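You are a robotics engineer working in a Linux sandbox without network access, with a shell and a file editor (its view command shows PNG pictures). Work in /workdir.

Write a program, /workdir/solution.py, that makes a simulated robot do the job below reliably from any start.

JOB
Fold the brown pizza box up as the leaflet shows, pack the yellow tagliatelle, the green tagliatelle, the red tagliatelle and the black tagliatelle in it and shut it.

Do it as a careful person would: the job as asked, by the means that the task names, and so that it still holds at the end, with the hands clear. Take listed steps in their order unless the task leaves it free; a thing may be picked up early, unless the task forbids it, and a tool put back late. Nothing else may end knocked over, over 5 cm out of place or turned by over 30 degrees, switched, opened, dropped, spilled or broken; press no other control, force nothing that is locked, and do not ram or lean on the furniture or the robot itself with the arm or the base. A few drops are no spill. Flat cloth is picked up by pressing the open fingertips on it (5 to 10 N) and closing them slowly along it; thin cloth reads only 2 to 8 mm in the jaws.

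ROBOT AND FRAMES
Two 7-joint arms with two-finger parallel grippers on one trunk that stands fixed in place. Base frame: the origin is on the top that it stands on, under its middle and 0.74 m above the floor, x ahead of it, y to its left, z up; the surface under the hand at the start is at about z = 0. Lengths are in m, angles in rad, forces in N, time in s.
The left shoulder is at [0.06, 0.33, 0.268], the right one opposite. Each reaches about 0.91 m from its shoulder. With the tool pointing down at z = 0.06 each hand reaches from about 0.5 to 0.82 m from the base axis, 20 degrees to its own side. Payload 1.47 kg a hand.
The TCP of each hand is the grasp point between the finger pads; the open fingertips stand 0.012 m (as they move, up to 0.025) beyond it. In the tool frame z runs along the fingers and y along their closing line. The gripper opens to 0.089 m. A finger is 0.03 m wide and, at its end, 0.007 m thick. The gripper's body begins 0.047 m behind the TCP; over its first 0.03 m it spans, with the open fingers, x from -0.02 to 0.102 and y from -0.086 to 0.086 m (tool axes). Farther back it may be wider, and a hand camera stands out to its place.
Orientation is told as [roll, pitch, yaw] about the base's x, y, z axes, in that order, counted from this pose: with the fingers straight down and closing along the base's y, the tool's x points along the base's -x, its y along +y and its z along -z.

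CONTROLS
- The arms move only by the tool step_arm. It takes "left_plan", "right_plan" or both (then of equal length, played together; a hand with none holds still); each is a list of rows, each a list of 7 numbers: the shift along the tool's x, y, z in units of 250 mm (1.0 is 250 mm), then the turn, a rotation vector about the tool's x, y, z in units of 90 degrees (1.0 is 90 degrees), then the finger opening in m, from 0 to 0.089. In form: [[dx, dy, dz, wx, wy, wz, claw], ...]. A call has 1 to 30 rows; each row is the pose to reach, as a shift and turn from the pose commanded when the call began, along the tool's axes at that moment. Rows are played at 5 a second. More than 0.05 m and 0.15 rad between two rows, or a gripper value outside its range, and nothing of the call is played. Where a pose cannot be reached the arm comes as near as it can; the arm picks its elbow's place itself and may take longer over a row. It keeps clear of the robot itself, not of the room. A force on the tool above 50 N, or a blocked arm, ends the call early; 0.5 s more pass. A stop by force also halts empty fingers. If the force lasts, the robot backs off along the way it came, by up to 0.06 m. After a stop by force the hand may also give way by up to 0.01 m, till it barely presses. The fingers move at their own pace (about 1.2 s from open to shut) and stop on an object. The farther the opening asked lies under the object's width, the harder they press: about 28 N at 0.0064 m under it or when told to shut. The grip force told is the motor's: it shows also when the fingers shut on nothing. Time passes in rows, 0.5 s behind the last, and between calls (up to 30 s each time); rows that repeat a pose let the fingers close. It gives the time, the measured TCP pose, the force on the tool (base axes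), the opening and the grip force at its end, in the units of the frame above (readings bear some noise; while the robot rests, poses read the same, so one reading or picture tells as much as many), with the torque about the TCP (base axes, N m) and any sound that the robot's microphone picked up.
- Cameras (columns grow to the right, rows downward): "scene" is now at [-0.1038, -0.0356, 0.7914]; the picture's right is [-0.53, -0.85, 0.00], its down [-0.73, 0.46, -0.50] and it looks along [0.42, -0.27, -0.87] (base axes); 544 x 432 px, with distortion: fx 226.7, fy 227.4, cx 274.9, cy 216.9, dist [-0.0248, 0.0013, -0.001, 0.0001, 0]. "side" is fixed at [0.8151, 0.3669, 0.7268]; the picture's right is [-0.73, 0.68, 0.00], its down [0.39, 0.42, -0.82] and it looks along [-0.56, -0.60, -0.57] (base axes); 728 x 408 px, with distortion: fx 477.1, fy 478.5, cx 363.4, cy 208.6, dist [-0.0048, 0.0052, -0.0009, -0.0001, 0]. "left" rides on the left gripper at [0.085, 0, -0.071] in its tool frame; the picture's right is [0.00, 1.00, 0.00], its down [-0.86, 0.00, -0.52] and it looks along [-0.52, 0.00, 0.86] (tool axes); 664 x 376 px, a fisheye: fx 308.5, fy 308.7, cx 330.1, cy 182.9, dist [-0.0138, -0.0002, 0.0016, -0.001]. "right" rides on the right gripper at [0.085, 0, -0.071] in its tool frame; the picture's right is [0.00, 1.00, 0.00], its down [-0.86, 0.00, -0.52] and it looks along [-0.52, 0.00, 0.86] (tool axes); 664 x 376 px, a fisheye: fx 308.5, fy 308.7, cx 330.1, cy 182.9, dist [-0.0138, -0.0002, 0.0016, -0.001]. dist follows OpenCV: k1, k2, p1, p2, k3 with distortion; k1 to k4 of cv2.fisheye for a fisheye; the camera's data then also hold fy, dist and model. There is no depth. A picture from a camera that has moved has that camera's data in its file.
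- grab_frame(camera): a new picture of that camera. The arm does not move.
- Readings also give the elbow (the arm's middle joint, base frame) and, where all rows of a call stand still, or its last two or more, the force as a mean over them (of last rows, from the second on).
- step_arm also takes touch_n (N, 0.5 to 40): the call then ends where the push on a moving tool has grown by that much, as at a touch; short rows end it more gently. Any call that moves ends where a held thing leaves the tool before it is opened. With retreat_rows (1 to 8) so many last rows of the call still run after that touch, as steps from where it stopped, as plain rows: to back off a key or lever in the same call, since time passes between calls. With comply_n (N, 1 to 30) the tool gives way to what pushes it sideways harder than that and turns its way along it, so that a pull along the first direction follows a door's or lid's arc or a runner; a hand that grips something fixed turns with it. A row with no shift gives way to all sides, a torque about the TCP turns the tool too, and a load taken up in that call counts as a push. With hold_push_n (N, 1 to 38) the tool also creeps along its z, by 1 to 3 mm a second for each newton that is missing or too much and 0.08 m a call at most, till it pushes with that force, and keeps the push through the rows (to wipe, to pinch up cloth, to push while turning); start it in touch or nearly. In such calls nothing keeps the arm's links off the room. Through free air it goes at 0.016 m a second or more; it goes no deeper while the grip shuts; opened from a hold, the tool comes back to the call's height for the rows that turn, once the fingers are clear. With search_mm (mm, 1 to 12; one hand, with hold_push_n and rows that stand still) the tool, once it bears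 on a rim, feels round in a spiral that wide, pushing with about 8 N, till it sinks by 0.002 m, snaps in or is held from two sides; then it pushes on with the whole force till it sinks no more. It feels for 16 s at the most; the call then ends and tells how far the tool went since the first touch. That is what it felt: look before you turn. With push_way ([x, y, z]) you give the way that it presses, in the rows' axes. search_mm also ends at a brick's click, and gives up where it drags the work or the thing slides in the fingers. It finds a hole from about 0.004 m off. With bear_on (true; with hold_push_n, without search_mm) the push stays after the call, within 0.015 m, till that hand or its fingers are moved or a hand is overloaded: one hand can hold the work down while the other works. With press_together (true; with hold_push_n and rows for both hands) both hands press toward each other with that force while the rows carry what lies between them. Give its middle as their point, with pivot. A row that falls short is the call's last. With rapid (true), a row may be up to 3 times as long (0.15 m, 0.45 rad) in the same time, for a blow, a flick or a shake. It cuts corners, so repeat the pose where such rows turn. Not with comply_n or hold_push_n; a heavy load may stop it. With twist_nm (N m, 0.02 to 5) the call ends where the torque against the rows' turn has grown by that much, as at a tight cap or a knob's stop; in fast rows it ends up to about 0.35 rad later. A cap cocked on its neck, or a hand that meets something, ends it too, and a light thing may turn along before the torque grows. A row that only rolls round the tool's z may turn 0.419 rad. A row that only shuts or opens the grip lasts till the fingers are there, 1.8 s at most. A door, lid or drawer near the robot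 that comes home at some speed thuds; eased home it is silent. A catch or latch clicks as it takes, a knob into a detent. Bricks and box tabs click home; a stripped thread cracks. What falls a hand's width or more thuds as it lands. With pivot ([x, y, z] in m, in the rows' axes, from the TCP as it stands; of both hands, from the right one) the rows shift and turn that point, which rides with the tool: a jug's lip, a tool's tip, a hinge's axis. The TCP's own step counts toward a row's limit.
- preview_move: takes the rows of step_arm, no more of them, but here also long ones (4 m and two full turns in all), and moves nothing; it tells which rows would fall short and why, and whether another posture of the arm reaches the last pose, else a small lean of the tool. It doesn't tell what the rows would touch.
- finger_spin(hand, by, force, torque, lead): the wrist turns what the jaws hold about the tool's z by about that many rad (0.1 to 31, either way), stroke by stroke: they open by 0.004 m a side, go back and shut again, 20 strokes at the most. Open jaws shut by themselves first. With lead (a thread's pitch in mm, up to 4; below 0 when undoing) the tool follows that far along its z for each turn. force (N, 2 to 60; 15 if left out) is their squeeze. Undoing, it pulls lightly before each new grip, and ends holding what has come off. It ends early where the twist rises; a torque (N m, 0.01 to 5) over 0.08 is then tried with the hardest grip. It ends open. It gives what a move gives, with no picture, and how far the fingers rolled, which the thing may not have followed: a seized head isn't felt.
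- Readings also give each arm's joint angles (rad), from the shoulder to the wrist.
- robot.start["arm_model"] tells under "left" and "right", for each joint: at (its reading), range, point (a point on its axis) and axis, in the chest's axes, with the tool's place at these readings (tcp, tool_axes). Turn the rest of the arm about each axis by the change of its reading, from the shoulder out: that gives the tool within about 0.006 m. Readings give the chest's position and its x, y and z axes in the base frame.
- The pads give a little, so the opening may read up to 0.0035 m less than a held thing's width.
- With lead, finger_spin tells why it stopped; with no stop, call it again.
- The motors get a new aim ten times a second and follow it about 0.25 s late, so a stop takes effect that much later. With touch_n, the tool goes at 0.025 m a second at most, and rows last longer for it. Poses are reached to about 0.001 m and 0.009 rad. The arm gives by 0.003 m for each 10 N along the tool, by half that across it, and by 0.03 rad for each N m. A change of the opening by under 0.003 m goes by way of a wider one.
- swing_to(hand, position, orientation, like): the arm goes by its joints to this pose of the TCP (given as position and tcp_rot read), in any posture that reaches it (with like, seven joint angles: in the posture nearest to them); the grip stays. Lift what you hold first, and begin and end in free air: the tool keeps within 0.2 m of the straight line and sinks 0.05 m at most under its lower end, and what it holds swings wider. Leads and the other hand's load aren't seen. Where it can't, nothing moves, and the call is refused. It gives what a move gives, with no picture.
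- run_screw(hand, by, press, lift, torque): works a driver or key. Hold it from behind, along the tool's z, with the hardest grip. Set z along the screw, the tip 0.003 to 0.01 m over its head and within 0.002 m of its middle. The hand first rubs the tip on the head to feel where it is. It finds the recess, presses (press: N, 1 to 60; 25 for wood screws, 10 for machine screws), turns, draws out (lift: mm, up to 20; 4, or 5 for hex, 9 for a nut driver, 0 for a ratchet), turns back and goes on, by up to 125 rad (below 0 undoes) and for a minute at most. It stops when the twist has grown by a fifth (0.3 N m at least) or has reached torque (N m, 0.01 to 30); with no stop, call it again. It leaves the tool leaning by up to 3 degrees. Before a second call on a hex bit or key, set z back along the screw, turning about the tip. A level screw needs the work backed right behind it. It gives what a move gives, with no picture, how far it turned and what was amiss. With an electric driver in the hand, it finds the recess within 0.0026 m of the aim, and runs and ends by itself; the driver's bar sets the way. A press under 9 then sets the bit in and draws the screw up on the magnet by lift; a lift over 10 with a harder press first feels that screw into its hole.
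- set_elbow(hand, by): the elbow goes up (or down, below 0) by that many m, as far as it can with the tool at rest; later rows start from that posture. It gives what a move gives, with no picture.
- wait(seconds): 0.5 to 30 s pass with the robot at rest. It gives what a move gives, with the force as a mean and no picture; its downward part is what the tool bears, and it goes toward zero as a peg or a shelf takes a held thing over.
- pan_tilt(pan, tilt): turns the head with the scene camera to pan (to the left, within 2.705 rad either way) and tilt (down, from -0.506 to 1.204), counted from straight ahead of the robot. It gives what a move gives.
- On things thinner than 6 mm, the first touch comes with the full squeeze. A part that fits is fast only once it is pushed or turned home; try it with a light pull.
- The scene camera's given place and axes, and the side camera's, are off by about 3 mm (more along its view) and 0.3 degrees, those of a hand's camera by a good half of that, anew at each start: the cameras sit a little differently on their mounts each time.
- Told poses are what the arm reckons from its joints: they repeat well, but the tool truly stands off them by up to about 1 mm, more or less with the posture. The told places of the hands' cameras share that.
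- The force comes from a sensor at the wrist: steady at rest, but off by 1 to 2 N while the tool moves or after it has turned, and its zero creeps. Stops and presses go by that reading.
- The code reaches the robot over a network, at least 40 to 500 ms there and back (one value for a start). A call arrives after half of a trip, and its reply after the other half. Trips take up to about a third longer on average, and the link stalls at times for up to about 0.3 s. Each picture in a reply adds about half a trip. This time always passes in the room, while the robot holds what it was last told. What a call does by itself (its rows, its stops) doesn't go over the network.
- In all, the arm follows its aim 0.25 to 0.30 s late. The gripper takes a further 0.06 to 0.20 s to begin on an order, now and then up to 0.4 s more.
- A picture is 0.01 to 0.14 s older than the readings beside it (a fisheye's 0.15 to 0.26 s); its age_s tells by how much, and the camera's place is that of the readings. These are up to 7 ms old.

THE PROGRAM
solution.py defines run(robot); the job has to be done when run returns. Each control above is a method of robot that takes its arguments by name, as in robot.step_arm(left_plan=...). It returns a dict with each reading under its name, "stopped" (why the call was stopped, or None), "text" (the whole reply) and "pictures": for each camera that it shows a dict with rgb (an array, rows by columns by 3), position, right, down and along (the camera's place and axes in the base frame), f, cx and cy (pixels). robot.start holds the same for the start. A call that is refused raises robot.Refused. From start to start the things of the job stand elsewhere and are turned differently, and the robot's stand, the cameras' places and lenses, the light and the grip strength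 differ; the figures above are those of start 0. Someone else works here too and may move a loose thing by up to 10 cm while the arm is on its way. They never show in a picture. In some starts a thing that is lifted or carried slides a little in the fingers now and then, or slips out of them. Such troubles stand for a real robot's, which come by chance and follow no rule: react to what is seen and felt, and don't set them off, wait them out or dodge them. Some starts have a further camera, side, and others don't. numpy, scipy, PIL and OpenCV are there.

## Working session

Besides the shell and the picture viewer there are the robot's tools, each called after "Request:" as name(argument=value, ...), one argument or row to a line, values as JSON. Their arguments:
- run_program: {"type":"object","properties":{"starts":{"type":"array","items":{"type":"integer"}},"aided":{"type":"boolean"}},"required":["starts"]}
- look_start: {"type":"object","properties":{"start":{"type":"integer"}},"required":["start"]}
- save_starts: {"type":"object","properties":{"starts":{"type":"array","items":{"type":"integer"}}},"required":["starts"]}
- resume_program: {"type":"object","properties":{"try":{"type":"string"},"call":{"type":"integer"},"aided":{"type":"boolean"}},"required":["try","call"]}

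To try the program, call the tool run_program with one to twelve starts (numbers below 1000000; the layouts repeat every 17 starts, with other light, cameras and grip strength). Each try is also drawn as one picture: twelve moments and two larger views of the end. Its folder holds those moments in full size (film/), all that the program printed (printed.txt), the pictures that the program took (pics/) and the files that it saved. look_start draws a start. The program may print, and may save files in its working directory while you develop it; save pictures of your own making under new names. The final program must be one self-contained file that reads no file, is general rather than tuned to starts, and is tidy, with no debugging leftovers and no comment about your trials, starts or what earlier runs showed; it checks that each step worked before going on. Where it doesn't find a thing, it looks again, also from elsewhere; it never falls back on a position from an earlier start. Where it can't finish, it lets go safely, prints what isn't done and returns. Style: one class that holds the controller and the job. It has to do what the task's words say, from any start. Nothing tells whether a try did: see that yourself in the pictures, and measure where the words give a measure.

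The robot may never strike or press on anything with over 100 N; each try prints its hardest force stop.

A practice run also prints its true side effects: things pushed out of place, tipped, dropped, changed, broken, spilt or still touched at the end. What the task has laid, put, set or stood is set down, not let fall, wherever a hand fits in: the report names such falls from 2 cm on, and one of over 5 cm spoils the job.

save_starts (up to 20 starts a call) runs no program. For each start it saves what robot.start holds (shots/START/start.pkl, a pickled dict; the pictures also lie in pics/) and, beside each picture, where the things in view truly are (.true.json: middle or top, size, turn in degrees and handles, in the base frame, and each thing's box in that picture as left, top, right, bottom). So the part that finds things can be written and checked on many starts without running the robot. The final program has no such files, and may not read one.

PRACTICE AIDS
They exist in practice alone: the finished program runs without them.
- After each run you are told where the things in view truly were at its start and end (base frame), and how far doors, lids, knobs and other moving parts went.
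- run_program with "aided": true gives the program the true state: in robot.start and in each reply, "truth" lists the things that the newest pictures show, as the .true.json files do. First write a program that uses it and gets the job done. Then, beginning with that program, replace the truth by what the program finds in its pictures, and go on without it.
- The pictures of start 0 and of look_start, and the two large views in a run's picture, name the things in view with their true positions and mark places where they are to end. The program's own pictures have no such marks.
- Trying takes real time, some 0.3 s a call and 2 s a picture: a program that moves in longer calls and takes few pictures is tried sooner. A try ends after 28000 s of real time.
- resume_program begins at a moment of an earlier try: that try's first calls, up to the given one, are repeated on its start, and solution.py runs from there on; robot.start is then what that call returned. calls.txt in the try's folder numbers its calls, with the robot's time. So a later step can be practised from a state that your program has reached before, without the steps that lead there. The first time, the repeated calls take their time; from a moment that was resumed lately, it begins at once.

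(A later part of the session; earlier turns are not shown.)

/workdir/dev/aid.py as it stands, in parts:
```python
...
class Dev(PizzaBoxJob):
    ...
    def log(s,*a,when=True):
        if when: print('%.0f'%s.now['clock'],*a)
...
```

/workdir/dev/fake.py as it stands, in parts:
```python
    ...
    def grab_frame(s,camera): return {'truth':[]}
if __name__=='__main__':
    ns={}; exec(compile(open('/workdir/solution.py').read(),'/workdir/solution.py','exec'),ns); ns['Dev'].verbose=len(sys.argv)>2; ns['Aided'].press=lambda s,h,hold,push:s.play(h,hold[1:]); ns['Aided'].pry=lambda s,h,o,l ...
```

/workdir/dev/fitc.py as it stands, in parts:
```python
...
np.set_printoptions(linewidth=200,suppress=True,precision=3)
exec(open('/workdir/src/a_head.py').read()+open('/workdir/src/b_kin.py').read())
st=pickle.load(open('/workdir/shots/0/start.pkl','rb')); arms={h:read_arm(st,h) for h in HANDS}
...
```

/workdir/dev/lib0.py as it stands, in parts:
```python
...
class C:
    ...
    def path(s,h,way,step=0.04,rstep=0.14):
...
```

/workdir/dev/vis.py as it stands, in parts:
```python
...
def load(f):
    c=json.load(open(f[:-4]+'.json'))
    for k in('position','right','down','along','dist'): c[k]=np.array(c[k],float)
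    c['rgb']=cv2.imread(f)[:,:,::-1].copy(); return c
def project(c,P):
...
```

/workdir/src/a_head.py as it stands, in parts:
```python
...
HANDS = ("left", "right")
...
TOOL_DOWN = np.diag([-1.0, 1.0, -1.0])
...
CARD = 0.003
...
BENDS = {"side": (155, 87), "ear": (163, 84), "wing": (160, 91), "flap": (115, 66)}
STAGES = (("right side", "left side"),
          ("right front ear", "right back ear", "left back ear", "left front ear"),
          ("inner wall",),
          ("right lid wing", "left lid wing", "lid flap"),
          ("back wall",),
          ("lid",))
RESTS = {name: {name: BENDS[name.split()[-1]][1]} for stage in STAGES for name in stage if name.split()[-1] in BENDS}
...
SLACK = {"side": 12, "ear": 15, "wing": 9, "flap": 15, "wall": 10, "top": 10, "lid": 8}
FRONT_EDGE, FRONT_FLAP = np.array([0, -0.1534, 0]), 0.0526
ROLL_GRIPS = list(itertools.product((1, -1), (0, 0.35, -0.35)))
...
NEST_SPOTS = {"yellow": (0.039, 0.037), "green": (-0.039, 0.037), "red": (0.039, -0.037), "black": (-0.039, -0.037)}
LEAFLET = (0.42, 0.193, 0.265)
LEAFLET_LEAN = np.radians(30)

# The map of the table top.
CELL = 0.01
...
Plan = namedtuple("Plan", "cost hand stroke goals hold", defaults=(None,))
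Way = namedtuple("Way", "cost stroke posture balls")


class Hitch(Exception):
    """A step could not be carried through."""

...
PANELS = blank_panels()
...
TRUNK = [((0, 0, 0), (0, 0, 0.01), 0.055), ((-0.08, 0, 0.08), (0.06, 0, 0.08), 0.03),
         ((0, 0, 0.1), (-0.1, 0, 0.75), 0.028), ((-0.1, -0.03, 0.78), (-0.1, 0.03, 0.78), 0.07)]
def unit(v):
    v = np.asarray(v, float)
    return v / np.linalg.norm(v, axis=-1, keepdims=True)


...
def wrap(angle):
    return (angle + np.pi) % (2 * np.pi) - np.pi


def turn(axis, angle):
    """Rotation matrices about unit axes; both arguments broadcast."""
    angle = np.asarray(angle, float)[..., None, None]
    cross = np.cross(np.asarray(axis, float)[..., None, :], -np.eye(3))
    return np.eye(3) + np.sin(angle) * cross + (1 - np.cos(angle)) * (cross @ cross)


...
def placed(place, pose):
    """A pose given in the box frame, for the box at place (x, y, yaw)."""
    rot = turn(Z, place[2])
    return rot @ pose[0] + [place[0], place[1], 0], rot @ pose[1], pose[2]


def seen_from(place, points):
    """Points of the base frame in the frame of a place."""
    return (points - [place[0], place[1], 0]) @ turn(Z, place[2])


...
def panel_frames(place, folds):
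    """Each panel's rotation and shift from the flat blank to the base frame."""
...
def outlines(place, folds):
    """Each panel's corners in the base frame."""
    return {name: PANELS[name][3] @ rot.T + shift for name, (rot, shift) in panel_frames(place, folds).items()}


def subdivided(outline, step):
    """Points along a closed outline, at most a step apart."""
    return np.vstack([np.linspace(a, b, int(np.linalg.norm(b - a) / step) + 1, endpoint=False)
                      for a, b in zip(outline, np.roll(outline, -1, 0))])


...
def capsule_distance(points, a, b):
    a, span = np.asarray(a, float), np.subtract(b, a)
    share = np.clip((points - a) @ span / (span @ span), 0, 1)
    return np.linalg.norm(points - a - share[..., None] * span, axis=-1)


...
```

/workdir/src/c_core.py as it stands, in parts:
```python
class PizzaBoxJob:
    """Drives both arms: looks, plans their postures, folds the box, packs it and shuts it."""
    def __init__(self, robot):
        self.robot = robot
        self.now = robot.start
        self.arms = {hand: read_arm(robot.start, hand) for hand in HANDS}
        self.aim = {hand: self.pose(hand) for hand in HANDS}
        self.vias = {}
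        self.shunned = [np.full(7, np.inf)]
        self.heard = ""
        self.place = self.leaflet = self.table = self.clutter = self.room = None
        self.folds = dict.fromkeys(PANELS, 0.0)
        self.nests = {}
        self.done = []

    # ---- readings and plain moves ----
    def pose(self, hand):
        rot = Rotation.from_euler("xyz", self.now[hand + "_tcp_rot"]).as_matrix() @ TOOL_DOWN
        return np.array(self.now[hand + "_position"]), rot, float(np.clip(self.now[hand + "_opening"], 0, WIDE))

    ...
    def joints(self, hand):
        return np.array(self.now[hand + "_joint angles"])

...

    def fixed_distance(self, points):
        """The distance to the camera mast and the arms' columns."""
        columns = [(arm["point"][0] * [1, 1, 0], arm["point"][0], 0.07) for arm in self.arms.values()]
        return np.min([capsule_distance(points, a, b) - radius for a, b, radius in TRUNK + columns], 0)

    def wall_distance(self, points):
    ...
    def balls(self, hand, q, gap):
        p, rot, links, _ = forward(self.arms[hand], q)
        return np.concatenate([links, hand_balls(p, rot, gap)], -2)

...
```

View /workdir/pics/m.png

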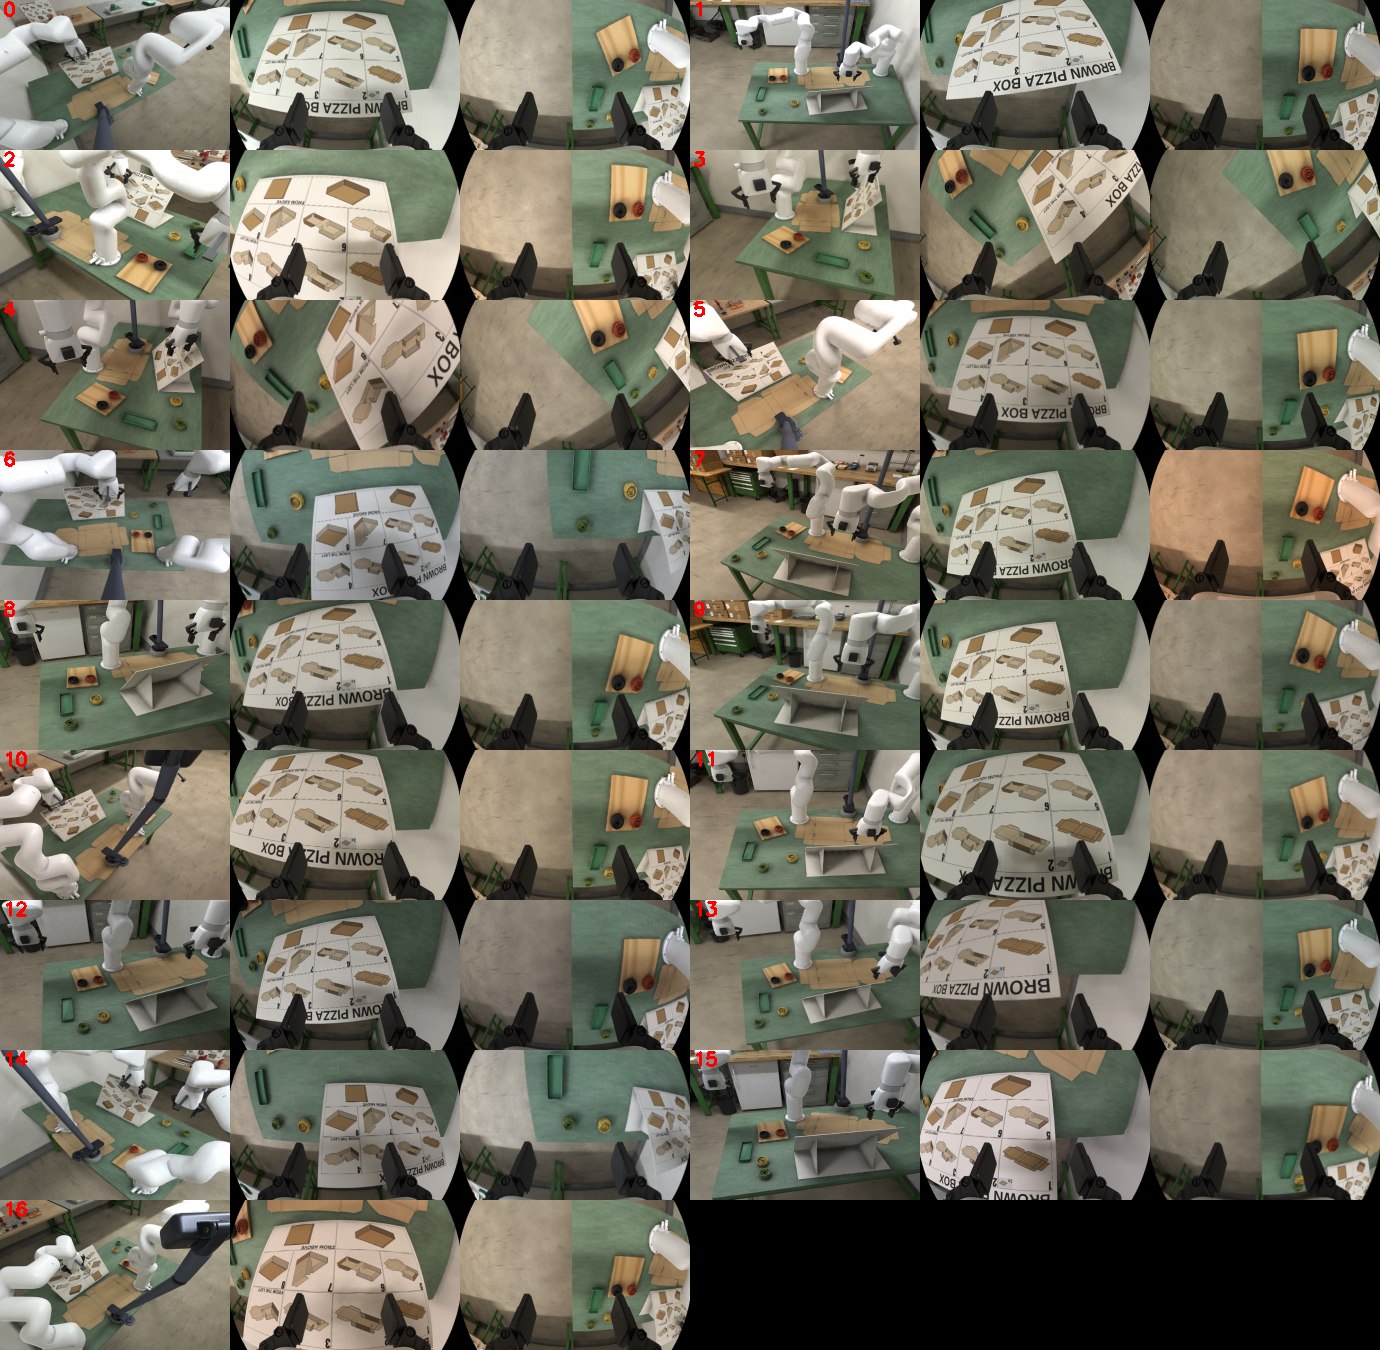

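```bash
cd /workdir; cat > dev/data.py <<'E'
import pickle,numpy as np,cv2,glob,json,sys
np.set_printoptions(precision=2,suppress=True,linewidth=220)
def start(n):
    s=pickle.load(open('/workdir/shots/%d/start.pkl'%n,'rb')); tr={}
    for f in glob.glob('/workdir/shots/%d/pics/*.true.json'%n):
        for t in json.load(open(f))['things']: tr[t['name']]=t
    return s,tr
def look(f):
    d=pickle.load(open(f,'rb'))
    for p in d['pics'].values(): p['rgb']=cv2.imdecode(p['rgb'],1)
    return d
E
cat > /tmp/c2.py <<'E'
import sys; sys.path.insert(0,'/workdir/dev')
from data import *
from vis import project
def chroma(rgb):
    l=np.log(cv2.GaussianBlur(rgb.astype('f4'),(0,0),1)+6); return np.dstack([l[...,0]-l[...,1],l[...,2]-l[...,1],l[...,1]])
def at(p,c,pts):
    p={**p,**{k:np.array(p[k],float) for k in('position','right','down','along','dist')}}
    u,v,ok=project(p,pts); 
    return c[v[ok].round().astype(int),u[ok].round().astype(int)]
for n in range(17):
    s,tr=start(n)
    for cam in('right','scene'):
        p=s['pictures'][cam]; c=chroma(p['rgb']); flat=c.reshape(-1,3); flat=flat[flat[:,2]>3.7]
        H,xe,ye=np.histogram2d(flat[:,0],flat[:,1],60,[[-.8,.4],[-.7,.5]]); H=cv2.GaussianBlur(H,(0,0),1.2)
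        peaks=np.argwhere((H==cv2.dilate(H,np.ones((5,5))))&(H>0.06*H.max())); pk=sorted([(round(xe[i]+.01,2),round(ye[j]+.01,2),round(H[i,j]/H.max(),2)) for i,j in peaks])
        t=np.array(pk[0][:2]); tl=np.median(flat[np.abs(flat[:,:2]-t).max(1)<.04,2]); ref=np.r_[t,tl]
        out=''
        for name,r in(('yellow tagliatelle',.02),('green tagliatelle',.02),('red tagliatelle',.02),('black tagliatelle',.02),('crumb tray',.02),('pasta board',.02),('brown pizza box',.08)):
            if name not in tr: out+=' '*17; continue
            g=np.random.default_rng(0).uniform(-r,r,(200,3))*[.7,.7,0]+tr[name]['centre']+[0,0,.008*('tagl' in name)]
            v=at(p,c,g); out+=' %s%5.2f%5.2f%5.2f'%(name[0],*(np.median(v,0)-ref)) if len(v)>50 else ' '*17
        print('%2d'%n,cam[0],'%5.2f%5.2f%5.2f'%tuple(ref),out,' '.join('(%.2f %.2f)'%(a-t[0],b-t[1]) for a,b,_ in pk[1:3]))
E
python /tmp/c2.py
```

```text
 0 r -0.19-0.17 4.95  y 0.33-0.28-0.33 g 0.01-0.38-0.50 r 0.92-0.13-1.02 b 0.20 0.17-1.36                  p 0.37-0.16 0.26 b 0.19 0.16 0.54 (0.24 0.06) (0.34 -0.12)
 0 s -0.19-0.17 4.56  y 0.33-0.40 0.05 g 0.02-0.25-0.26 r 0.18 0.11 0.32 b 0.18 0.14 0.44                  p 0.18 0.13 0.45 b 0.33-0.12 0.29 (0.18 0.14) (0.22 0.04)
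 1 r -0.17-0.19 4.78  y 0.25-0.17-1.34 g 0.01-0.40-0.37 r 0.96-0.18-1.16 b 0.20 0.16-1.64 c-0.37-0.16-0.11 p 0.36-0.18 0.16 b 0.18 0.15 0.35 (0.24 0.04) (0.34 -0.14)
 1 s -0.17-0.15 4.81  y 0.34-0.42-0.04 g 0.01-0.31-0.28 r 0.87-0.13-0.87 b 0.22 0.11-1.23 c-0.11-0.01 0.20 p 0.34-0.15 0.31 b 0.31-0.13 0.23 (0.18 0.12) (0.22 0.02)
 2 r -0.13-0.21 4.95  y 0.21 0.10-0.87 g 0.01-0.41-0.38 r 0.95-0.18-1.19 b 0.21 0.16-1.32 c-0.35-0.16-0.01 p 0.32-0.14 0.33 b 0.18 0.15 0.43 (0.24 0.04) (0.30 -0.10)
 2 s -0.17-0.21 4.85  y 0.36-0.50 0.02 g 0.02-0.38-0.23 r 0.92-0.15-1.00 b 0.21 0.17-1.34 c 0.17 0.03-0.82 p 0.35-0.16 0.41 b 0.32-0.09 0.31 (0.18 0.14) (0.26 0.00)
 3 r -0.19-0.21 4.84  y 0.36-0.50-0.13 g 0.20 0.08-1.40 r 0.90-0.15-1.07 b 0.19 0.17-1.26 c-0.29-0.13-0.05 p 0.35-0.13 0.33                  (0.24 0.04) (0.34 -0.12)
 3 s -0.15-0.25 4.80  y 0.37-0.51-0.09 g 0.02-0.43-0.46 r 0.96-0.18-1.04 b 0.21 0.16-1.23 c-0.22-0.08-0.04 p 0.36-0.15 0.31 b 0.36-0.13-0.06 (0.20 0.14) (0.26 0.02)
 4 r -0.13-0.21 4.87  y 0.36-0.49-0.08 g 0.01-0.39-0.35 r 0.90-0.13-1.10 b 0.19 0.17-1.32 c-0.31-0.12-0.11 p 0.35-0.14 0.37                  (0.22 0.06) (0.34 -0.12)
 4 s -0.13-0.23 4.64  y 0.37-0.51-0.10 g 0.02-0.41-0.44 r 0.96-0.16-1.06 b 0.20 0.18-1.35 c-0.26-0.11-0.13 p 0.36-0.14 0.35 b 0.36-0.12-0.10 (0.18 0.14) (0.26 0.02)
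 5 r -0.19-0.21 4.78  y 0.37-0.48-0.16 g 0.02-0.41-0.49 r 0.94-0.17-1.15 b 0.20 0.17-1.45 c-0.34-0.16-0.10 p 0.38-0.20 0.16 b 0.33-0.10 0.11 (0.24 0.04) (0.36 -0.12)
 5 s -0.11-0.23 4.77  y 0.36-0.44 0.09 g 0.17 0.18 0.70 r 0.19 0.12 0.29 b 0.18 0.15 0.39 c 0.17 0.18 0.66 p 0.20 0.12 0.31 b 0.34-0.11 0.24 (0.18 0.14) (0.24 0.04)
 6 r -0.21-0.11 4.82  y 0.37-0.49-0.09 g 0.02-0.39-0.59                                   c-0.20-0.07 0.00                                   (0.24 0.04)
 6 s -0.17-0.13 4.65  y 0.35-0.50 0.02 g 0.01-0.35-0.38 r 0.89-0.14-0.82 b 0.19 0.15-1.06 c-0.25-0.10-0.02                  b 0.32-0.12 0.29 (0.16 0.14) (0.22 0.02)
 7 r  0.01-0.31 4.77  y 0.36-0.48-0.17 g 0.03-0.43-0.53 r 0.93-0.20-1.13 b 0.22 0.15-1.33                  p 0.35-0.18 0.25 b 0.17 0.17 0.51 (0.22 0.06) (0.34 -0.14)
 7 s -0.11-0.23 4.68  y 0.36-0.43-0.13 g 0.02-0.28-0.48 r 0.89-0.08-1.00 b 0.20 0.15-1.16                  p 0.35-0.14 0.36 b 0.33-0.12 0.19 (0.18 0.12) (0.22 0.04)
 8 r -0.17-0.19 4.87  y 0.20 0.12-1.12 g 0.02-0.41-0.34 r 0.94-0.16-1.20 b 0.21 0.16-1.43 c-0.35-0.16-0.13 p 0.37-0.20 0.09 b 0.19 0.15 0.44 (0.24 0.04) (0.38 -0.20)
 8 s -0.15-0.21 4.73  y 0.35-0.45-0.08 g 0.01-0.33-0.46 r 0.91-0.16-0.87 b 0.18 0.17-1.31 c-0.27-0.10 0.07 p 0.37-0.17 0.06 b 0.31-0.11 0.10 (0.18 0.12) (0.22 0.02)
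 9 r -0.15-0.21 4.64  y 0.19 0.14-0.84 g-0.00-0.40-0.34 r 0.95-0.15-1.06 b 0.20 0.18-1.26                  p 0.35-0.16 0.33 b 0.17 0.17 0.54 (0.22 0.06) (0.34 -0.12)
 9 s -0.17-0.21 4.63  y 0.36-0.44 0.06 g 0.03-0.30-0.21 r 0.89-0.13-0.63 b 0.19 0.16-0.91                  p 0.85-0.15-0.73 b 0.33-0.11 0.23 (0.18 0.14) (0.22 0.06)
10 r -0.13-0.23 4.79  y 0.37-0.50-0.16 g 0.02-0.40-0.27 r 0.92-0.14-1.14 b 0.21 0.17-1.34 c-0.35-0.15-0.07 p 0.37-0.18 0.26 b 0.18 0.17 0.56 (0.24 0.04) (0.38 -0.18)
10 s -0.11-0.21 4.58  y 0.34-0.45-0.03 g 0.00-0.31-0.18 r 0.18 0.12 0.39 b 0.18 0.13 0.34 c 0.16 0.13 0.42 p 0.12 0.27-0.53 b 0.30-0.08 0.18 (0.12 0.28) (0.16 0.16)
11 r -0.15-0.21 4.80  y 0.36-0.47-0.09 g 0.02-0.38-0.44 r 0.97-0.17-1.20 b 0.21 0.17-1.47                  p 0.37-0.18 0.15 b 0.34-0.11 0.03 (0.24 0.06) (0.34 -0.12)
11 s -0.13-0.19 4.74  y 0.35-0.45-0.10 g 0.01-0.33-0.45 r 0.90-0.14-0.96 b 0.18 0.16-1.37                  p 0.34-0.17 0.27 b 0.32-0.12 0.16 (0.16 0.14) (0.22 0.02)
12 r -0.17-0.13 4.72  y 0.18 0.07-1.38 g 0.01-0.42-0.51 r 0.97-0.18-1.32 b 0.21 0.17-1.55 c-0.37-0.17-0.14 p 0.39-0.20-0.03 b 0.35-0.12-0.05 (0.24 0.04) (0.34 -0.12)
12 s -0.17-0.15 4.68  y 0.37-0.47-0.21 g 0.01-0.36-0.51 r 0.91-0.14-1.31 b 0.20 0.16-1.44 c-0.16-0.05 0.08 p 0.37-0.17 0.02 b 0.34-0.14 0.02 (0.18 0.10) (0.24 0.02)
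13 r -0.21-0.17 4.70  y 0.37-0.49-0.18 g 0.01-0.40-0.51 r 0.96-0.17-1.16 b 0.20 0.18-1.40                  p 0.38-0.19 0.18 b 0.35-0.12 0.03 (0.24 0.06) (0.36 -0.12)
13 s -0.17-0.17 4.63  y 0.37-0.46-0.07 g 0.02-0.34-0.37 r 0.92-0.15-0.97 b 0.21 0.17-1.21                  p 0.36-0.17 0.32 b 0.34-0.13 0.16 (0.18 0.14) (0.24 0.02)
14 r -0.21-0.11 4.84  y 0.38-0.49-0.24 g 0.02-0.36-0.58                                   c-0.23-0.10-0.02                                   (0.24 0.06)
14 s -0.19-0.17 4.76  y 0.36-0.49-0.02 g 0.01-0.38-0.24 r 0.92-0.15-0.79 b 0.16 0.19 0.70 c-0.33-0.13-0.02 p 0.16 0.18 0.60 b 0.31-0.10 0.04 (0.12 0.32) (0.18 0.14)
15 r -0.17-0.17 4.87  y 0.37-0.49-0.23 g 0.01-0.39-0.44 r 0.93-0.16-1.26 b 0.20 0.14-1.39 c-0.36-0.16-0.13 p 0.40-0.19-0.08 b 0.35-0.12-0.02 (0.24 0.04) (0.34 -0.12)
15 s -0.17-0.13 4.76  y 0.35-0.43-0.17 g 0.01-0.30-0.55 r 0.88-0.10-1.16 b 0.17 0.16-1.43 c-0.20-0.06 0.09 p 0.37-0.17 0.02 b 0.33-0.13 0.06 (0.16 0.12) (0.32 -0.12)
16 r -0.15-0.21 4.87  y 0.37-0.48-0.18 g 0.03-0.36-0.48 r 0.95-0.17-1.15 b 0.21 0.16-1.43                                   b 0.24 0.06 0.22 (0.24 0.06) (0.34 -0.12)
16 s -0.17-0.19 4.65  y 0.35-0.46-0.03 g 0.00-0.32-0.29 r 0.84-0.07-1.04 b 0.17 0.13 0.39                                   b 0.32-0.13 0.21 (0.12 0.28) (0.16 0.16)
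```

```bash
cd /workdir; cat /tmp/dry.out; cat > /tmp/c3.py <<'E'
import sys; sys.path.insert(0,'/workdir/dev')
from data import *
for run in ('045_start11','045_start13'):
  for k in (1,10,20,30,40,46,54):
    d=look('/workdir/runs/%s/look%03d.pkl'%(run,k)); out=''
    for cam in('left','right','scene'):
        p=d['pics'][cam]; l=np.log(cv2.GaussianBlur(p['rgb'].astype('f4'),(0,0),1)+6); flat=np.dstack([l[...,0]-l[...,1],l[...,2]-l[...,1],l[...,1]]).reshape(-1,3); flat=flat[flat[:,2]>3.7]
        H,xe,ye=np.histogram2d(flat[:,0],flat[:,1],120,[[-.8,.4],[-.7,.5]]); H=cv2.GaussianBlur(H,(0,0),2)
        peaks=np.argwhere((H==cv2.dilate(H,np.ones((9,9))))&(H>0.06*H.max())); pk=sorted([(round(xe[i]+.005,2),round(ye[j]+.005,2)) for i,j in peaks])
        t=np.array(pk[0]); out+=' | %s %5.2f%5.2f L%.2f '%(cam[0],*t,np.median(flat[np.abs(flat[:,:2]-t).max(1)<.04,2]))+' '.join('(%.2f %.2f)'%(a-t[0],b-t[1]) for a,b in pk[1:][-2:])
    print(k,out)
print({k:(type(v).__name__) for k,v in d['pics']['left'].items()}); print(d['known']['leaflet']); print(d['known']['red tagliatelle'])
E
python /tmp/c3.py
```

```text
1  | l -0.16-0.18 L4.83 (0.30 -0.12) (0.39 -0.23) | r -0.12-0.19 L4.47 (0.23 0.01) (0.32 -0.12) | s -0.13-0.18 L4.84 (0.23 0.02) (0.32 -0.12)
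10  | l -0.17-0.20 L4.45 (0.18 0.12) (0.33 -0.11) | r -0.12-0.21 L4.28 (0.27 -0.01) (0.32 -0.10) | s -0.13-0.18 L4.84 (0.23 0.02) (0.32 -0.12)
20  | l -0.16-0.19 L4.64 (0.16 0.12) (0.33 -0.13) | r -0.11-0.18 L4.53 (0.16 0.11) (0.33 -0.16) | s -0.13-0.18 L4.84 (0.23 0.02) (0.33 -0.14)
30  | l -0.17-0.22 L4.27 (0.20 0.09) (0.34 -0.10) | r -0.13-0.20 L4.50 (0.33 -0.11) (0.41 -0.26) | s -0.13-0.18 L4.83 (0.23 0.02) (0.33 -0.13)
40  | l -0.16-0.18 L4.61 (0.23 0.01) (0.33 -0.13) | r -0.13-0.19 L4.73 (0.18 0.11) (0.24 -0.01) | s -0.13-0.18 L4.73 (0.23 0.02) (0.33 -0.13)
46  | l -0.16-0.19 L4.51 (0.23 0.01) (0.33 -0.13) | r -0.12-0.19 L4.44 (0.33 -0.15) (0.39 -0.25) | s -0.13-0.18 L4.84 (0.23 0.02) (0.34 -0.14)
54  | l -0.16-0.20 L4.42 (0.34 -0.24) (0.35 -0.17) | r -0.12-0.19 L4.56 (0.16 0.11) (0.35 -0.18) | s -0.13-0.18 L4.82 (0.23 0.02) (0.35 -0.17)
1  | l -0.13-0.19 L4.40 (0.33 -0.10) | r -0.20-0.16 L4.68 (0.23 0.04) (0.35 -0.12) | s -0.16-0.17 L4.62 (0.23 0.03) (0.34 -0.12)
10  | l -0.13-0.19 L4.50 (0.24 0.02) (0.33 -0.10) | r -0.19-0.18 L4.40 (0.18 0.14) (0.33 -0.10) | s -0.16-0.16 L4.74 (0.23 0.02) (0.33 -0.12)
20  | l -0.13-0.20 L4.28 (0.20 0.08) (0.33 -0.09) | r -0.19-0.17 L4.38 (0.18 0.13) (0.34 -0.11) | s -0.16-0.16 L4.72 (0.23 0.02) (0.34 -0.13)
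30  | l -0.12-0.16 L4.53 (0.17 0.11) (0.33 -0.14) | r -0.19-0.16 L4.49 (0.17 0.13) (0.34 -0.13) | s -0.16-0.16 L4.72 (0.23 0.02) (0.34 -0.13)
40  | l -0.13-0.18 L4.30 (0.34 -0.12) (0.41 -0.25) | r -0.18-0.17 L4.33 (0.17 0.13) (0.33 -0.11) | s -0.16-0.16 L4.70 (0.23 0.02) (0.34 -0.13)
46  | l -0.12-0.17 L4.36 (0.22 0.02) (0.33 -0.13) | r -0.17-0.15 L4.46 (0.19 0.03) (0.32 -0.13) | s -0.16-0.16 L4.72 (0.23 0.02) (0.34 -0.14)
54  | l -0.12-0.17 L4.53 (0.22 0.02) (0.32 -0.12) | r -0.20-0.16 L4.64 (0.19 0.13) (0.37 -0.18) | s -0.16-0.17 L4.61 (0.23 0.03) (0.34 -0.12)
{'position': 'ndarray', 'right': 'ndarray', 'down': 'ndarray', 'along': 'ndarray', 'f': 'float', 'cx': 'float', 'cy': 'float', 'fy': 'float', 'dist': 'ndarray', 'model': 'str', 'age_s': 'float', 'rgb': 'ndarray'}
{'name': 'leaflet', 'centre': [0.466, -0.191, 0.133], 'size': [0.42, 0.193, 0.265], 'yaw': -86.0, 'tilt': 0, 'foot_top_z': [0.0, 0.265]}
{'name': 'red tagliatelle', 'centre': [0.32, 0.077, 0.017], 'size': [0.055, 0.054, 0.028], 'yaw': -90.0, 'tilt': 0, 'foot_top_z': [0.003, 0.031]}
```

```bash
cd /workdir; cat > src/b_see.py <<'E'


def tints(rgb):
    """Each pixel's tint (log of red and of blue over green) and its log brightness."""
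    light = np.log(cv2.GaussianBlur(rgb.astype("f4"), (0, 0), 0.8) + 6)
    return light[..., ::2] - light[..., 1:2], light[..., 1]


def table_tint(pictures):
    """The tint that a camera gives the table: there the tints of table, card, paper and floor are all common."""
    tint = np.vstack([tint[light > 3.7] for tint, light in (tints(picture["rgb"]) for picture in pictures)])
    counts = ndimage.gaussian_filter(np.histogram2d(*tint.T, 200, [(-1, 1)] * 2)[0], 2)
    score = sum(weight * np.log(30 + np.roll(counts, np.round(-100 * np.array(TINTS[kind])).astype(int), (0, 1)))
                for kind, weight in (("table", 3), ("card", 1), ("paper", 1), ("floor", 0.5)))
    return np.array(np.unravel_index(score.argmax(), score.shape)) / 100 - 0.995


def project(picture, points):
    """The pixels (column, row) at which a camera shows some points."""
    x, y, z = np.moveaxis((points - picture["position"]) @ np.transpose([picture[k] for k in ("right", "down", "along")]), -1, 0)
    k = picture["dist"]
    if picture["model"] == "fisheye":
        across = np.hypot(x, y) + 1e-9
        angle = np.minimum(np.arctan2(across, z), 1.6)
        scale = angle * np.polyval([*k[3::-1], 1], angle ** 2) / across
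        u, v = x * scale, y * scale
    else:
        x, y = (np.clip(value / np.maximum(z, 1e-6), -2, 2) for value in (x, y))
        square = x * x + y * y
        scale = np.polyval([k[4], k[1], k[0], 1], square) + 2 * (k[2] * y + k[3] * x)
        u, v = x * scale + k[3] * square, y * scale + k[2] * square
    return np.stack([picture["cx"] + picture["f"] * u, picture["cy"] + picture["fy"] * v], -1).astype("f4")


def uncovered(picture, centres, radii):
    """Tells for each pixel that it lies in the camera's image circle and that none of the balls hides it."""
    rows, columns = np.indices(picture["rgb"].shape[:2])
    off_axis = np.hypot(columns - picture["cx"], rows - picture["cy"]) / picture["f"]
    clear = (off_axis < (1.02 if picture["model"] == "fisheye" else 2)).astype(np.uint8)
    for way, radius in zip(centres - picture["position"], radii):
        distance = np.linalg.norm(way)
        if distance > 1.2 * radius and way @ picture["along"] > 0:
            side = unit(np.cross(way, picture["right"])) * radius / np.sqrt(1 - (radius / distance) ** 2)
            rim = picture["position"] + way + turn(way / distance, np.arange(14) * np.pi / 7) @ side
            cv2.fillPoly(clear, [project(picture, rim).round().astype(np.int32)], 0)
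    return clear > 0


def layers(picture, table, clear):
    """How strongly each pixel speaks for each kind of thing, given the table's tint."""
    tint, light = tints(picture["rgb"])
    tint = tint - table.astype("f4")
    kinds = np.argmin([np.linalg.norm(tint - np.float32(known), axis=-1) for known in TINTS.values()], 0)
    found = {kind: clear & (kinds == k) for k, kind in enumerate(TINTS)}
    level = np.median(light[found["table"] | found["card"]]) if (found["table"] | found["card"]).any() else 4.6
    found["black"] = (light < level - 0.8) & (found["paper"] | found["floor"])
    for kind in ("paper", "floor"):
        found[kind] &= ~found["black"]
    (a, b), span = np.moveaxis(tint, -1, 0), np.hypot(*TINTS["card"])
    along, off = (a * TINTS["card"][0] + b * TINTS["card"][1]) / span ** 2, (b * TINTS["card"][0] - a * TINTS["card"][1]) / span
    either = clear & (off < 0.07) & (off > -0.2) & (along < 2)
    found["box"] = either * np.clip(3 * along - 1.5, -1, 1)
    found["other"] = ~cv2.morphologyEx(either.astype(np.uint8), cv2.MORPH_CLOSE, np.ones((3, 3), np.uint8)).astype(bool)
    slope = np.hypot(*(cv2.Sobel(light, cv2.CV_32F, *way) for way in ((1, 0), (0, 1)))) / 8
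    found["rim"] = np.clip(slope / 0.06 - 0.25, 0, 1) * cv2.erode((either & (along > 0.6)).astype(np.uint8), np.ones((3, 3), np.uint8))
    return {kind: layer.astype("f4") for kind, layer in found.items()}


def table_grid(centre, half, cell):
    """Points on the table around a centre, indexed by x and y."""
    steps = np.arange(-half, half, cell)
    return np.stack(np.meshgrid(centre[0] + steps, centre[1] + steps, 0.0, indexing="ij"), -1)[:, :, 0]


def on_table(view, grid, *kinds):
    """A view's layers, as they fall on points of the table."""
    pixels = project(view.picture, grid)
    return [cv2.remap(view.layers[kind], pixels, None, cv2.INTER_LINEAR, borderValue=float(kind == "other")) for kind in kinds]


def shadow(sheet, points):
    """The cells of a sheet behind some points, as its camera sees them."""
    scale = sheet.eye[2] / np.maximum(sheet.eye[2] - points[..., 2:], 0.01)
    return (sheet.eye[:2] + (points[..., :2] - sheet.eye[:2]) * scale - sheet.corner) / sheet.cell


def support(sheets, solids, rims=()):
    """How much speaks for convex solids standing there (square mm), and for cut edges running through some points."""
    total = 0.0
    for sheet in sheets:
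        covered = np.zeros(sheet.area.shape, np.uint8)
        for corners in (16 * shadow(sheet, solids)[..., ::-1]).round().astype(np.int32):
            cv2.fillConvexPoly(covered, cv2.convexHull(corners), 1, shift=4)
        total += cv2.mean(sheet.area, covered)[0] * cv2.countNonZero(covered) * (1000 * sheet.cell) ** 2
        if len(rims):
            total += ndimage.map_coordinates(sheet.rims, shadow(sheet, rims).T, order=1).sum()
    return total


def climb(score, start, steps, rounds):
    """The nearest summit of a score, found by trying each value in turn in ever smaller steps."""
    best, top = np.array(start, float), score(np.array(start, float))
    for scale in 0.5 ** np.arange(rounds):
        for _ in range(3):
            before = top
            for step in scale * steps:
                for sign in (1, -1):
                    origin = top
                    while (value := score(best + sign * step)) > top:
                        best, top = best + sign * step, value
                    if top > origin:
                        break
            if top == before:
                break
    return best, top


def box_solids(place, folds):
    """The corners of the box's panels, and points along the cut edges that stand up."""
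    frames = panel_frames(place, folds)
    solids = np.array([corners @ frames[name][0].T + frames[name][1] for name, corners in SLABS])
    rims = np.vstack([points @ frames[name][0].T + frames[name][1] for name, points in RIMS.items()])
    return solids, rims


def leaflet_solids(place):
    """The corners of the leaflet's foot and of its face."""
    wide, deep, high = np.array(LEAFLET) / [2, 2, 1]
    ends = [[(-deep, 0), (deep, 0)], [(-deep, 0), (high * np.tan(LEAFLET_LEAN) - deep, high)]]
    corners = np.array([[(x, y, z) for x in (-wide, wide) for y, z in sheet] for sheet in ends])
    return corners @ turn(Z, place[2]).T + place * [1, 1, 0]


def nest_solid(foot):
    ring = turn(Z, np.arange(16) * np.pi / 8) @ X * NEST_RADIUS
    return np.vstack([ring + 0.003 * Z, ring + (NEST_HEIGHT - 0.003) * Z])[None] + foot


def card_slabs():
    """The blank as convex slabs, each with the name of its panel, and points along the panels' cut edges."""
    slabs = [(name, outline) for name, (_, _, _, outline) in PANELS.items() if name != "inner wall"]
    inner = PANELS["inner wall"][3]
    slabs += [("inner wall", inner[corners]) for corners in (np.s_[4:8], np.s_[:4], np.s_[8:])]
    faces = np.array([CARD / 2 * Z, -CARD / 2 * Z])[:, None]
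    rims = {}
    for name, (parent, crease, out, outline) in PANELS.items():
        points = subdivided(outline, 0.006)
        if name.split()[-1] in BENDS:
            rims[name] = points[(points - crease) @ out > 0.008]
    return [(name, (np.resize(outline, (7, 3)) + faces).reshape(-1, 3)) for name, outline in slabs], rims


SLABS, RIMS = card_slabs()
E
python - <<'E'
def sub(f,a,b,n=1):
    s=open(f).read(); assert s.count(a)>=1,(f,a); open(f,'w').write(s.replace(a,b) if n==0 else s.replace(a,b,n))
sub('src/a_head.py','''LEAFLET = (0.42''','''NEST_RADIUS, NEST_HEIGHT, BOARD = 0.027, 0.028, 0.012
LEAFLET = (0.42''')
sub('src/a_head.py','''# The map of the table top.''','''# Tints (log of red and of blue over green), counted from the table's.
TINTS = {"table": (0, 0), "card": (0.33, -0.12), "paper": (0.18, 0.15), "floor": (0.24, 0.04), "tray": (-0.3, -0.13),
         "yellow": (0.36, -0.48), "green": (0.01, -0.38), "red": (0.9, -0.15)}

# The map of the table top.''')
sub('src/a_head.py','''Way = namedtuple("Way", "cost stroke posture balls")
''','''Way = namedtuple("Way", "cost stroke posture balls")
# A view is a picture sorted into layers by colour. A sheet is what a view tells about one thing, laid on the table.
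View = namedtuple("View", "picture layers weight")
Sheet = namedtuple("Sheet", "eye corner cell area rims", defaults=(None,))
''')
E
cat > src/f_see.py <<'E'

    # ---- seeing ----

    def view(self, camera, picture):
        centres = [self.balls(hand, self.joints(hand), self.pose(hand)[2]) for hand in HANDS]
        radii = [self.arms[hand]["radius"] for hand in HANDS]
        for a, b, radius in self.fixed_parts():
            centres.append(np.linspace(a, b, int(np.linalg.norm(np.subtract(b, a)) / radius) + 2))
            radii.append(np.full(len(centres[-1]), radius))
        clear = uncovered(picture, np.vstack(centres), np.concatenate(radii))
        return View(picture, layers(picture, self.tints[camera], clear), 1.0 if camera in HANDS else 0.3)

    def box_sheets(self, views, place, cell):
        """What the views tell about the box near a place. Where the card borders on other things, they tell nothing."""
        grid, sheets = table_grid(placed(place, (0.08 * Y, TOOL_DOWN, 0))[0], 0.36 + 40 * cell, cell), []
        for view in views:
            eye = view.picture["position"]
            blur = max(0.0012 + 0.005 * np.linalg.norm(eye - grid.mean((0, 1))), 0.7 * cell) / cell
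            area, other, rims = on_table(view, grid, "box", "other", "rim")
            weight = view.weight * np.clip(1 - 8 * cv2.GaussianBlur(other, (0, 0), blur), 0, 1)
            area, rims = cv2.GaussianBlur(area, (0, 0), blur), cv2.GaussianBlur(rims, (0, 0), blur)
            sheets.append(Sheet(eye, grid[0, 0, :2], cell, weight * area, RIM_WEIGHT * view.weight * rims))
        return sheets

    def fit_box(self, views, place, folds):
        """The place and the folds that best explain the views, given what is expected."""
        names = list(PANELS)[1:]
        expected = np.r_[place, [folds[name] for name in names]]
        doubt = np.r_[0.01, 0.01, 0.04, np.full(len(names), 10.0)]

        def scorer(sheets):
            def score(values):
                solids, rims = box_solids(values[:3], dict(zip(names, values[3:])))
                return support(sheets, solids, rims) - PRIOR * np.log1p(np.abs(values - expected) / doubt).sum()
            return score

        axes = np.eye(len(expected))
        shifts = np.hstack([turn(Z, place[2]).T * [[1], [1], [4]], np.zeros((3, len(names)))])
        shifts[2, :3] -= 4 * turn(Z, place[2] + np.pi / 2) @ Y * 0.07
        rough = scorer(self.box_sheets(views, place, 0.004))
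        best, top = climb(rough, expected, 0.024 * shifts, 4)
        for change in FOLD_GUESSES:
            values = best.copy()
            values[[3 + names.index(name) for name in change]] = list(change.values())
            if (value := rough(values)) > top:
                best, top = values, value
        loose = axes[3:][(np.abs(best[3:]) > 2) | (np.abs(expected[3:]) > 2)]
        best, _ = climb(rough, best, np.vstack([0.004 * shifts, 8 * loose]), 2)
        fine = scorer(self.box_sheets(views, best[:3], 0.0012))
        best, top = climb(fine, best, np.vstack([0.0012 * shifts, 3 * loose]), 2)
        sharpness = min(2 * top - fine(best + step) - fine(best - step) for step in 0.004 * shifts)
        return best[:3], {"base": 0.0, **dict(zip(names, best[3:]))}, sharpness
E
python - <<'E'
def sub(f,a,b,n=1):
    s=open(f).read(); assert s.count(a)>=1,(f,a); open(f,'w').write(s.replace(a,b) if n==0 else s.replace(a,b,n))
sub('src/c_core.py','''    def fixed_distance(self, points):
        """The distance to the camera mast and the arms' columns."""
        columns = [(arm["point"][0] * [1, 1, 0], arm["point"][0], 0.07) for arm in self.arms.values()]
        return np.min([capsule_distance(points, a, b) - radius for a, b, radius in TRUNK + columns], 0)
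''','''    def fixed_parts(self):
        """The camera mast and the arms' columns, as capsules."""
        return TRUNK + [(arm["point"][0] * [1, 1, 0], arm["point"][0], 0.07) for arm in self.arms.values()]

    def fixed_distance(self, points):
        return np.min([capsule_distance(points, a, b) - radius for a, b, radius in self.fixed_parts()], 0)
''')
sub('src/c_core.py','''        self.nests = {}
''','''        self.nests = {}
        self.tints = {}
''')
sub('src/a_head.py','''FRONT_EDGE, FRONT''','''FOLD_GUESSES = [{name: angle} for stage in STAGES for name in stage if name.split()[-1] in BENDS
                for angle in (-100, -60, -20) * ("ear" in name) + (0, 25, 45, 65, 85, 110)]
FOLD_GUESSES += [dict(zip(RESTS["inner wall"], angles))
                 for angles in ((0, 0, 0), (0, 0, 40), (15, 5, 90), (48, 3, 66), (52, 30, 72), (90, 80, 100))]
FOLD_GUESSES += [{"back wall": wall, "lid": lid}
                 for wall, lid in ((0, 0), (15, 0), (30, 0), (50, 5), (75, 25), (88, 55), (88, 75), (88, 85), (88, 94))]
RIM_WEIGHT, PRIOR = 40, 60
FRONT_EDGE, FRONT''')
E
cat > dev/vt.py <<'E'
"""Offline test of the box fit on recorded looks."""
import sys,time; sys.path.insert(0,'/workdir/dev')
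from data import *
exec(compile(''.join(open(f).read() for f in sorted(glob.glob('/workdir/src/*.py'))),'src','exec'),globals())
def short(n): return ''.join(w[0] for w in n.split()).upper()
class R: pass
def job(n):
    r=R(); r.start=start(n%17)[0]; j=PizzaBoxJob(r); j.log=j.trace=lambda *a,**k:0; return j
def setup(j,d):
    j.now=dict(j.now)
    for h in HANDS: j.now[h+'_joint angles']=d['q'][h]; j.now[h+'_opening']=d['gap'][h]
def calib(j,run):
    ds=[look(f) for f in sorted(glob.glob(run+'/look*.pkl'))[:4]]
    for c in ds[0]['pics']: j.tints[c]=table_tint([d['pics'][c] for d in ds])
def overlay(d,place,folds,cams=('left','right','scene')):
    ims=[]
    for c in cams:
        im=d['pics'][c]['rgb'][:,:,::-1].copy()
        for o in outlines(place,folds).values():
            cv2.polylines(im,[(project(d['pics'][c],subdivided(o,0.01))*16).astype(np.int32)],True,(255,0,0),1,cv2.LINE_AA,4)
        ims.append(cv2.resize(im,None,fx=376/im.shape[0],fy=376/im.shape[0]))
    return ims
if __name__=='__main__':
    for kv in sys.argv[2:]:
        if '=' in kv: exec(kv)
    run=sys.argv[1]; j=job(int(run.split('start')[1])); calib(j,run); errs=[]
    for f in sorted(glob.glob(run+'/look*.pkl'))[1:][slice(*eval(([a for a in sys.argv[2:] if '=' not in a]+['None,'])[0]))]:
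        d=look(f); setup(j,d); t=time.time()
        views=[j.view(c,d['pics'][c]) for c in('left','right','scene')]
        place,folds,sharp=j.fit_box(views,np.array(d['place'])+[.003,-.003,.005],d['folds'])
        e=seen_from(d['tplace'],place*[1,1,0])[:2]*1000; a=np.degrees(wrap(place[2]-d['tplace'][2])); errs.append([*e,a])
        bad=' '.join('%s %.0f/%.0f'%(short(k),v,d['tfolds'][k]) for k,v in folds.items() if abs(v-d['tfolds'][k])>(10 if 'ear' in k else 5))
        if bad or np.abs(e).max()>2.5 or abs(a)>.7 or sharp<300: print(f[-7:-4],d['tag'][:18].ljust(18),'%5.1f %5.1f %5.1f'%(*e,a),'sharp %4.0f'%sharp,bad)
    errs=np.array(errs); print(run,'n',len(errs),'mean',errs.mean(0),'rms',np.sqrt((errs**2).mean(0)),'t %.1f'%(time.time()-t))
E
cat /tmp/dry.out; OMP_NUM_THREADS=1 timeout 550 python dev/vt.py runs/045_start11
```

```text
004 moved               -0.5   2.5   0.1 sharp  443 
005 before left side    -3.7  -0.1  -0.4 sharp 1517 
006 after               -3.1  -0.7  -0.5 sharp 1980 LFE 0/-12 LBE 0/-12
007 before right back    0.2   0.1   0.1 sharp  590 RFE -89/-5 LBE 13/-12
008 after                5.4  -1.0   1.8 sharp 1669 RS 86/76 RFE -96/-5 LFE -1/-12 LBE 108/-12
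009 before slide         2.9  -0.1   0.1 sharp 1584 
012 after                1.4  -0.4   0.4 sharp 2989 RS 90/85
013 before left back e  -3.4   1.5  -0.1 sharp 2747 
014 after               -0.2   0.9   0.1 sharp 3074 LLW 72/1
015 before slide         1.9  -2.6   0.3 sharp 1656 
016 moved                1.2  -3.2   0.4 sharp 1664 LLW 58/1
018 after               -1.3   1.1  -0.1 sharp 2351 RS 90/85
019 before slide         1.9   2.2   0.0 sharp 1638 RFE 100/83
020 moved                0.6   5.4   0.5 sharp  954 LS 92/85
021 before inner wall    0.2   1.0  -0.8 sharp 1723 
022 after               -2.9   1.7  -0.6 sharp  942 FW 95/90 WT 85/79 IW 107/100 RFE 133/90
023 before lid flap     -2.3   3.9  -0.3 sharp 1503 RS 97/89 LFE 126/90
024 after               -1.2   3.4  -0.3 sharp 1484 RS 99/89 LFE 123/90
026 moved               -3.0   1.8  -0.5 sharp  914 FW 96/90 LS 97/89
027 before left lid wi   2.2   1.9   0.5 sharp 1451 RFE 100/90
028 after                0.9   2.1   0.1 sharp 2455 RFE 102/90 LS 84/89 LFE 122/90 LLW 29/34
029 before left lid wi  -0.5   2.4  -0.1 sharp 1837 RFE 100/90 LLW 29/34
030 after                1.4   1.0   0.6 sharp 2408 RFE 102/90 LFE 126/90 LBE 70/81
031 before slide         3.3   3.0   0.2 sharp 1018 
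033 before right lid w  -2.8   4.2  -0.2 sharp 2201 LF 71/65 RFE 114/90 LFE 102/90
034 after               -3.9   1.8  -0.3 sharp 3322 FW 96/90 LFE 109/90
035 before back wall    -0.3   1.8  -0.2 sharp 2690 RFE 116/90 LFE 110/90
036 after               -0.4   3.0  -0.2 sharp 2232 BW 28/20 L 0/20 RLW 98/90
037 before slide         2.6   4.2  -0.8 sharp 2020 BW 30/20 L -2/6 LF 78/65 RS 99/89 RLW 110/90 LLW 99/91
038 moved                0.1   4.4  -0.2 sharp 1398 RS 97/89
039 before nest yellow   1.7   1.5  -0.7 sharp  622 RFE 110/90 RBE 72/83 LFE 118/90
040 packed               2.0   0.4  -0.9 sharp  582 RFE 112/90 RBE 70/83 LFE 120/90
041 before nest yellow   0.3   5.7  -0.4 sharp  524 RFE 116/90 LFE 116/90
042 before put          -1.3   6.3  -0.1 sharp 2492 LF 105/65 RFE 109/90 LFE 120/90
043 packed              -0.7   5.3   0.1 sharp 2633 LFE 128/90
044 before nest green   -3.2   8.1  -0.5 sharp 1500 LF 112/65 RFE 120/90 LS 94/89 LFE 119/90
045 before put          -2.6   3.3  -0.5 sharp 2547 
046 packed              -2.6   3.3  -0.2 sharp 2582 RFE 134/90
047 before nest red     -2.6   3.3  -0.5 sharp 1536 LS 95/89 LFE 116/90
048 before put          -4.2   7.1  -1.2 sharp 2821 LF 110/65 LS 97/89 LFE 118/90
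049 packed              -3.9   6.9  -0.7 sharp 2873 WT 121/76 IW 96/103 LF 103/65 RLW 84/90 LS 97/89 LFE 112/90
050 before nest black   -2.6   7.5  -0.5 sharp 1536 LF 108/65 RBE 69/83 LS 94/89 LFE 118/90
051 before put           2.4   4.1   0.7 sharp 1919 RS 95/89 LFE 140/90
052 packed               1.2   4.1   0.5 sharp 2398 RS 94/89
053 before lid          -0.1   3.3  -0.3 sharp 2168 FW 100/90 RFE 110/90
054 after                2.5   3.7   0.2 sharp  884 FW 98/90 WT 92/76 BW 94/88 L 102/94 LF 75/86 LLW 38/91
runs/045_start11 n 54 mean [-0.39  2.32 -0.13] rms [2.22 3.39 0.51] t 1.8
```

```bash
cd /workdir; cat > /tmp/o1.py <<'E'
import sys; sys.path.insert(0,'/workdir/dev')
from vt import *
rows=[]
for a in sys.argv[1:]:
    run,k=a.split(':'); d=look('/workdir/runs/%s/look%03d.pkl'%(run,int(k)))
    rows.append(np.hstack(overlay(d,d['tplace'],d['tfolds'],('left','right'))))
cv2.imwrite('/workdir/pics/m.png',np.vstack(rows))
E
python /tmp/o1.py 045_start11:20 045_start11:48 045_start11:8; cat /tmp/dry.out
```

```text
(no output)
```

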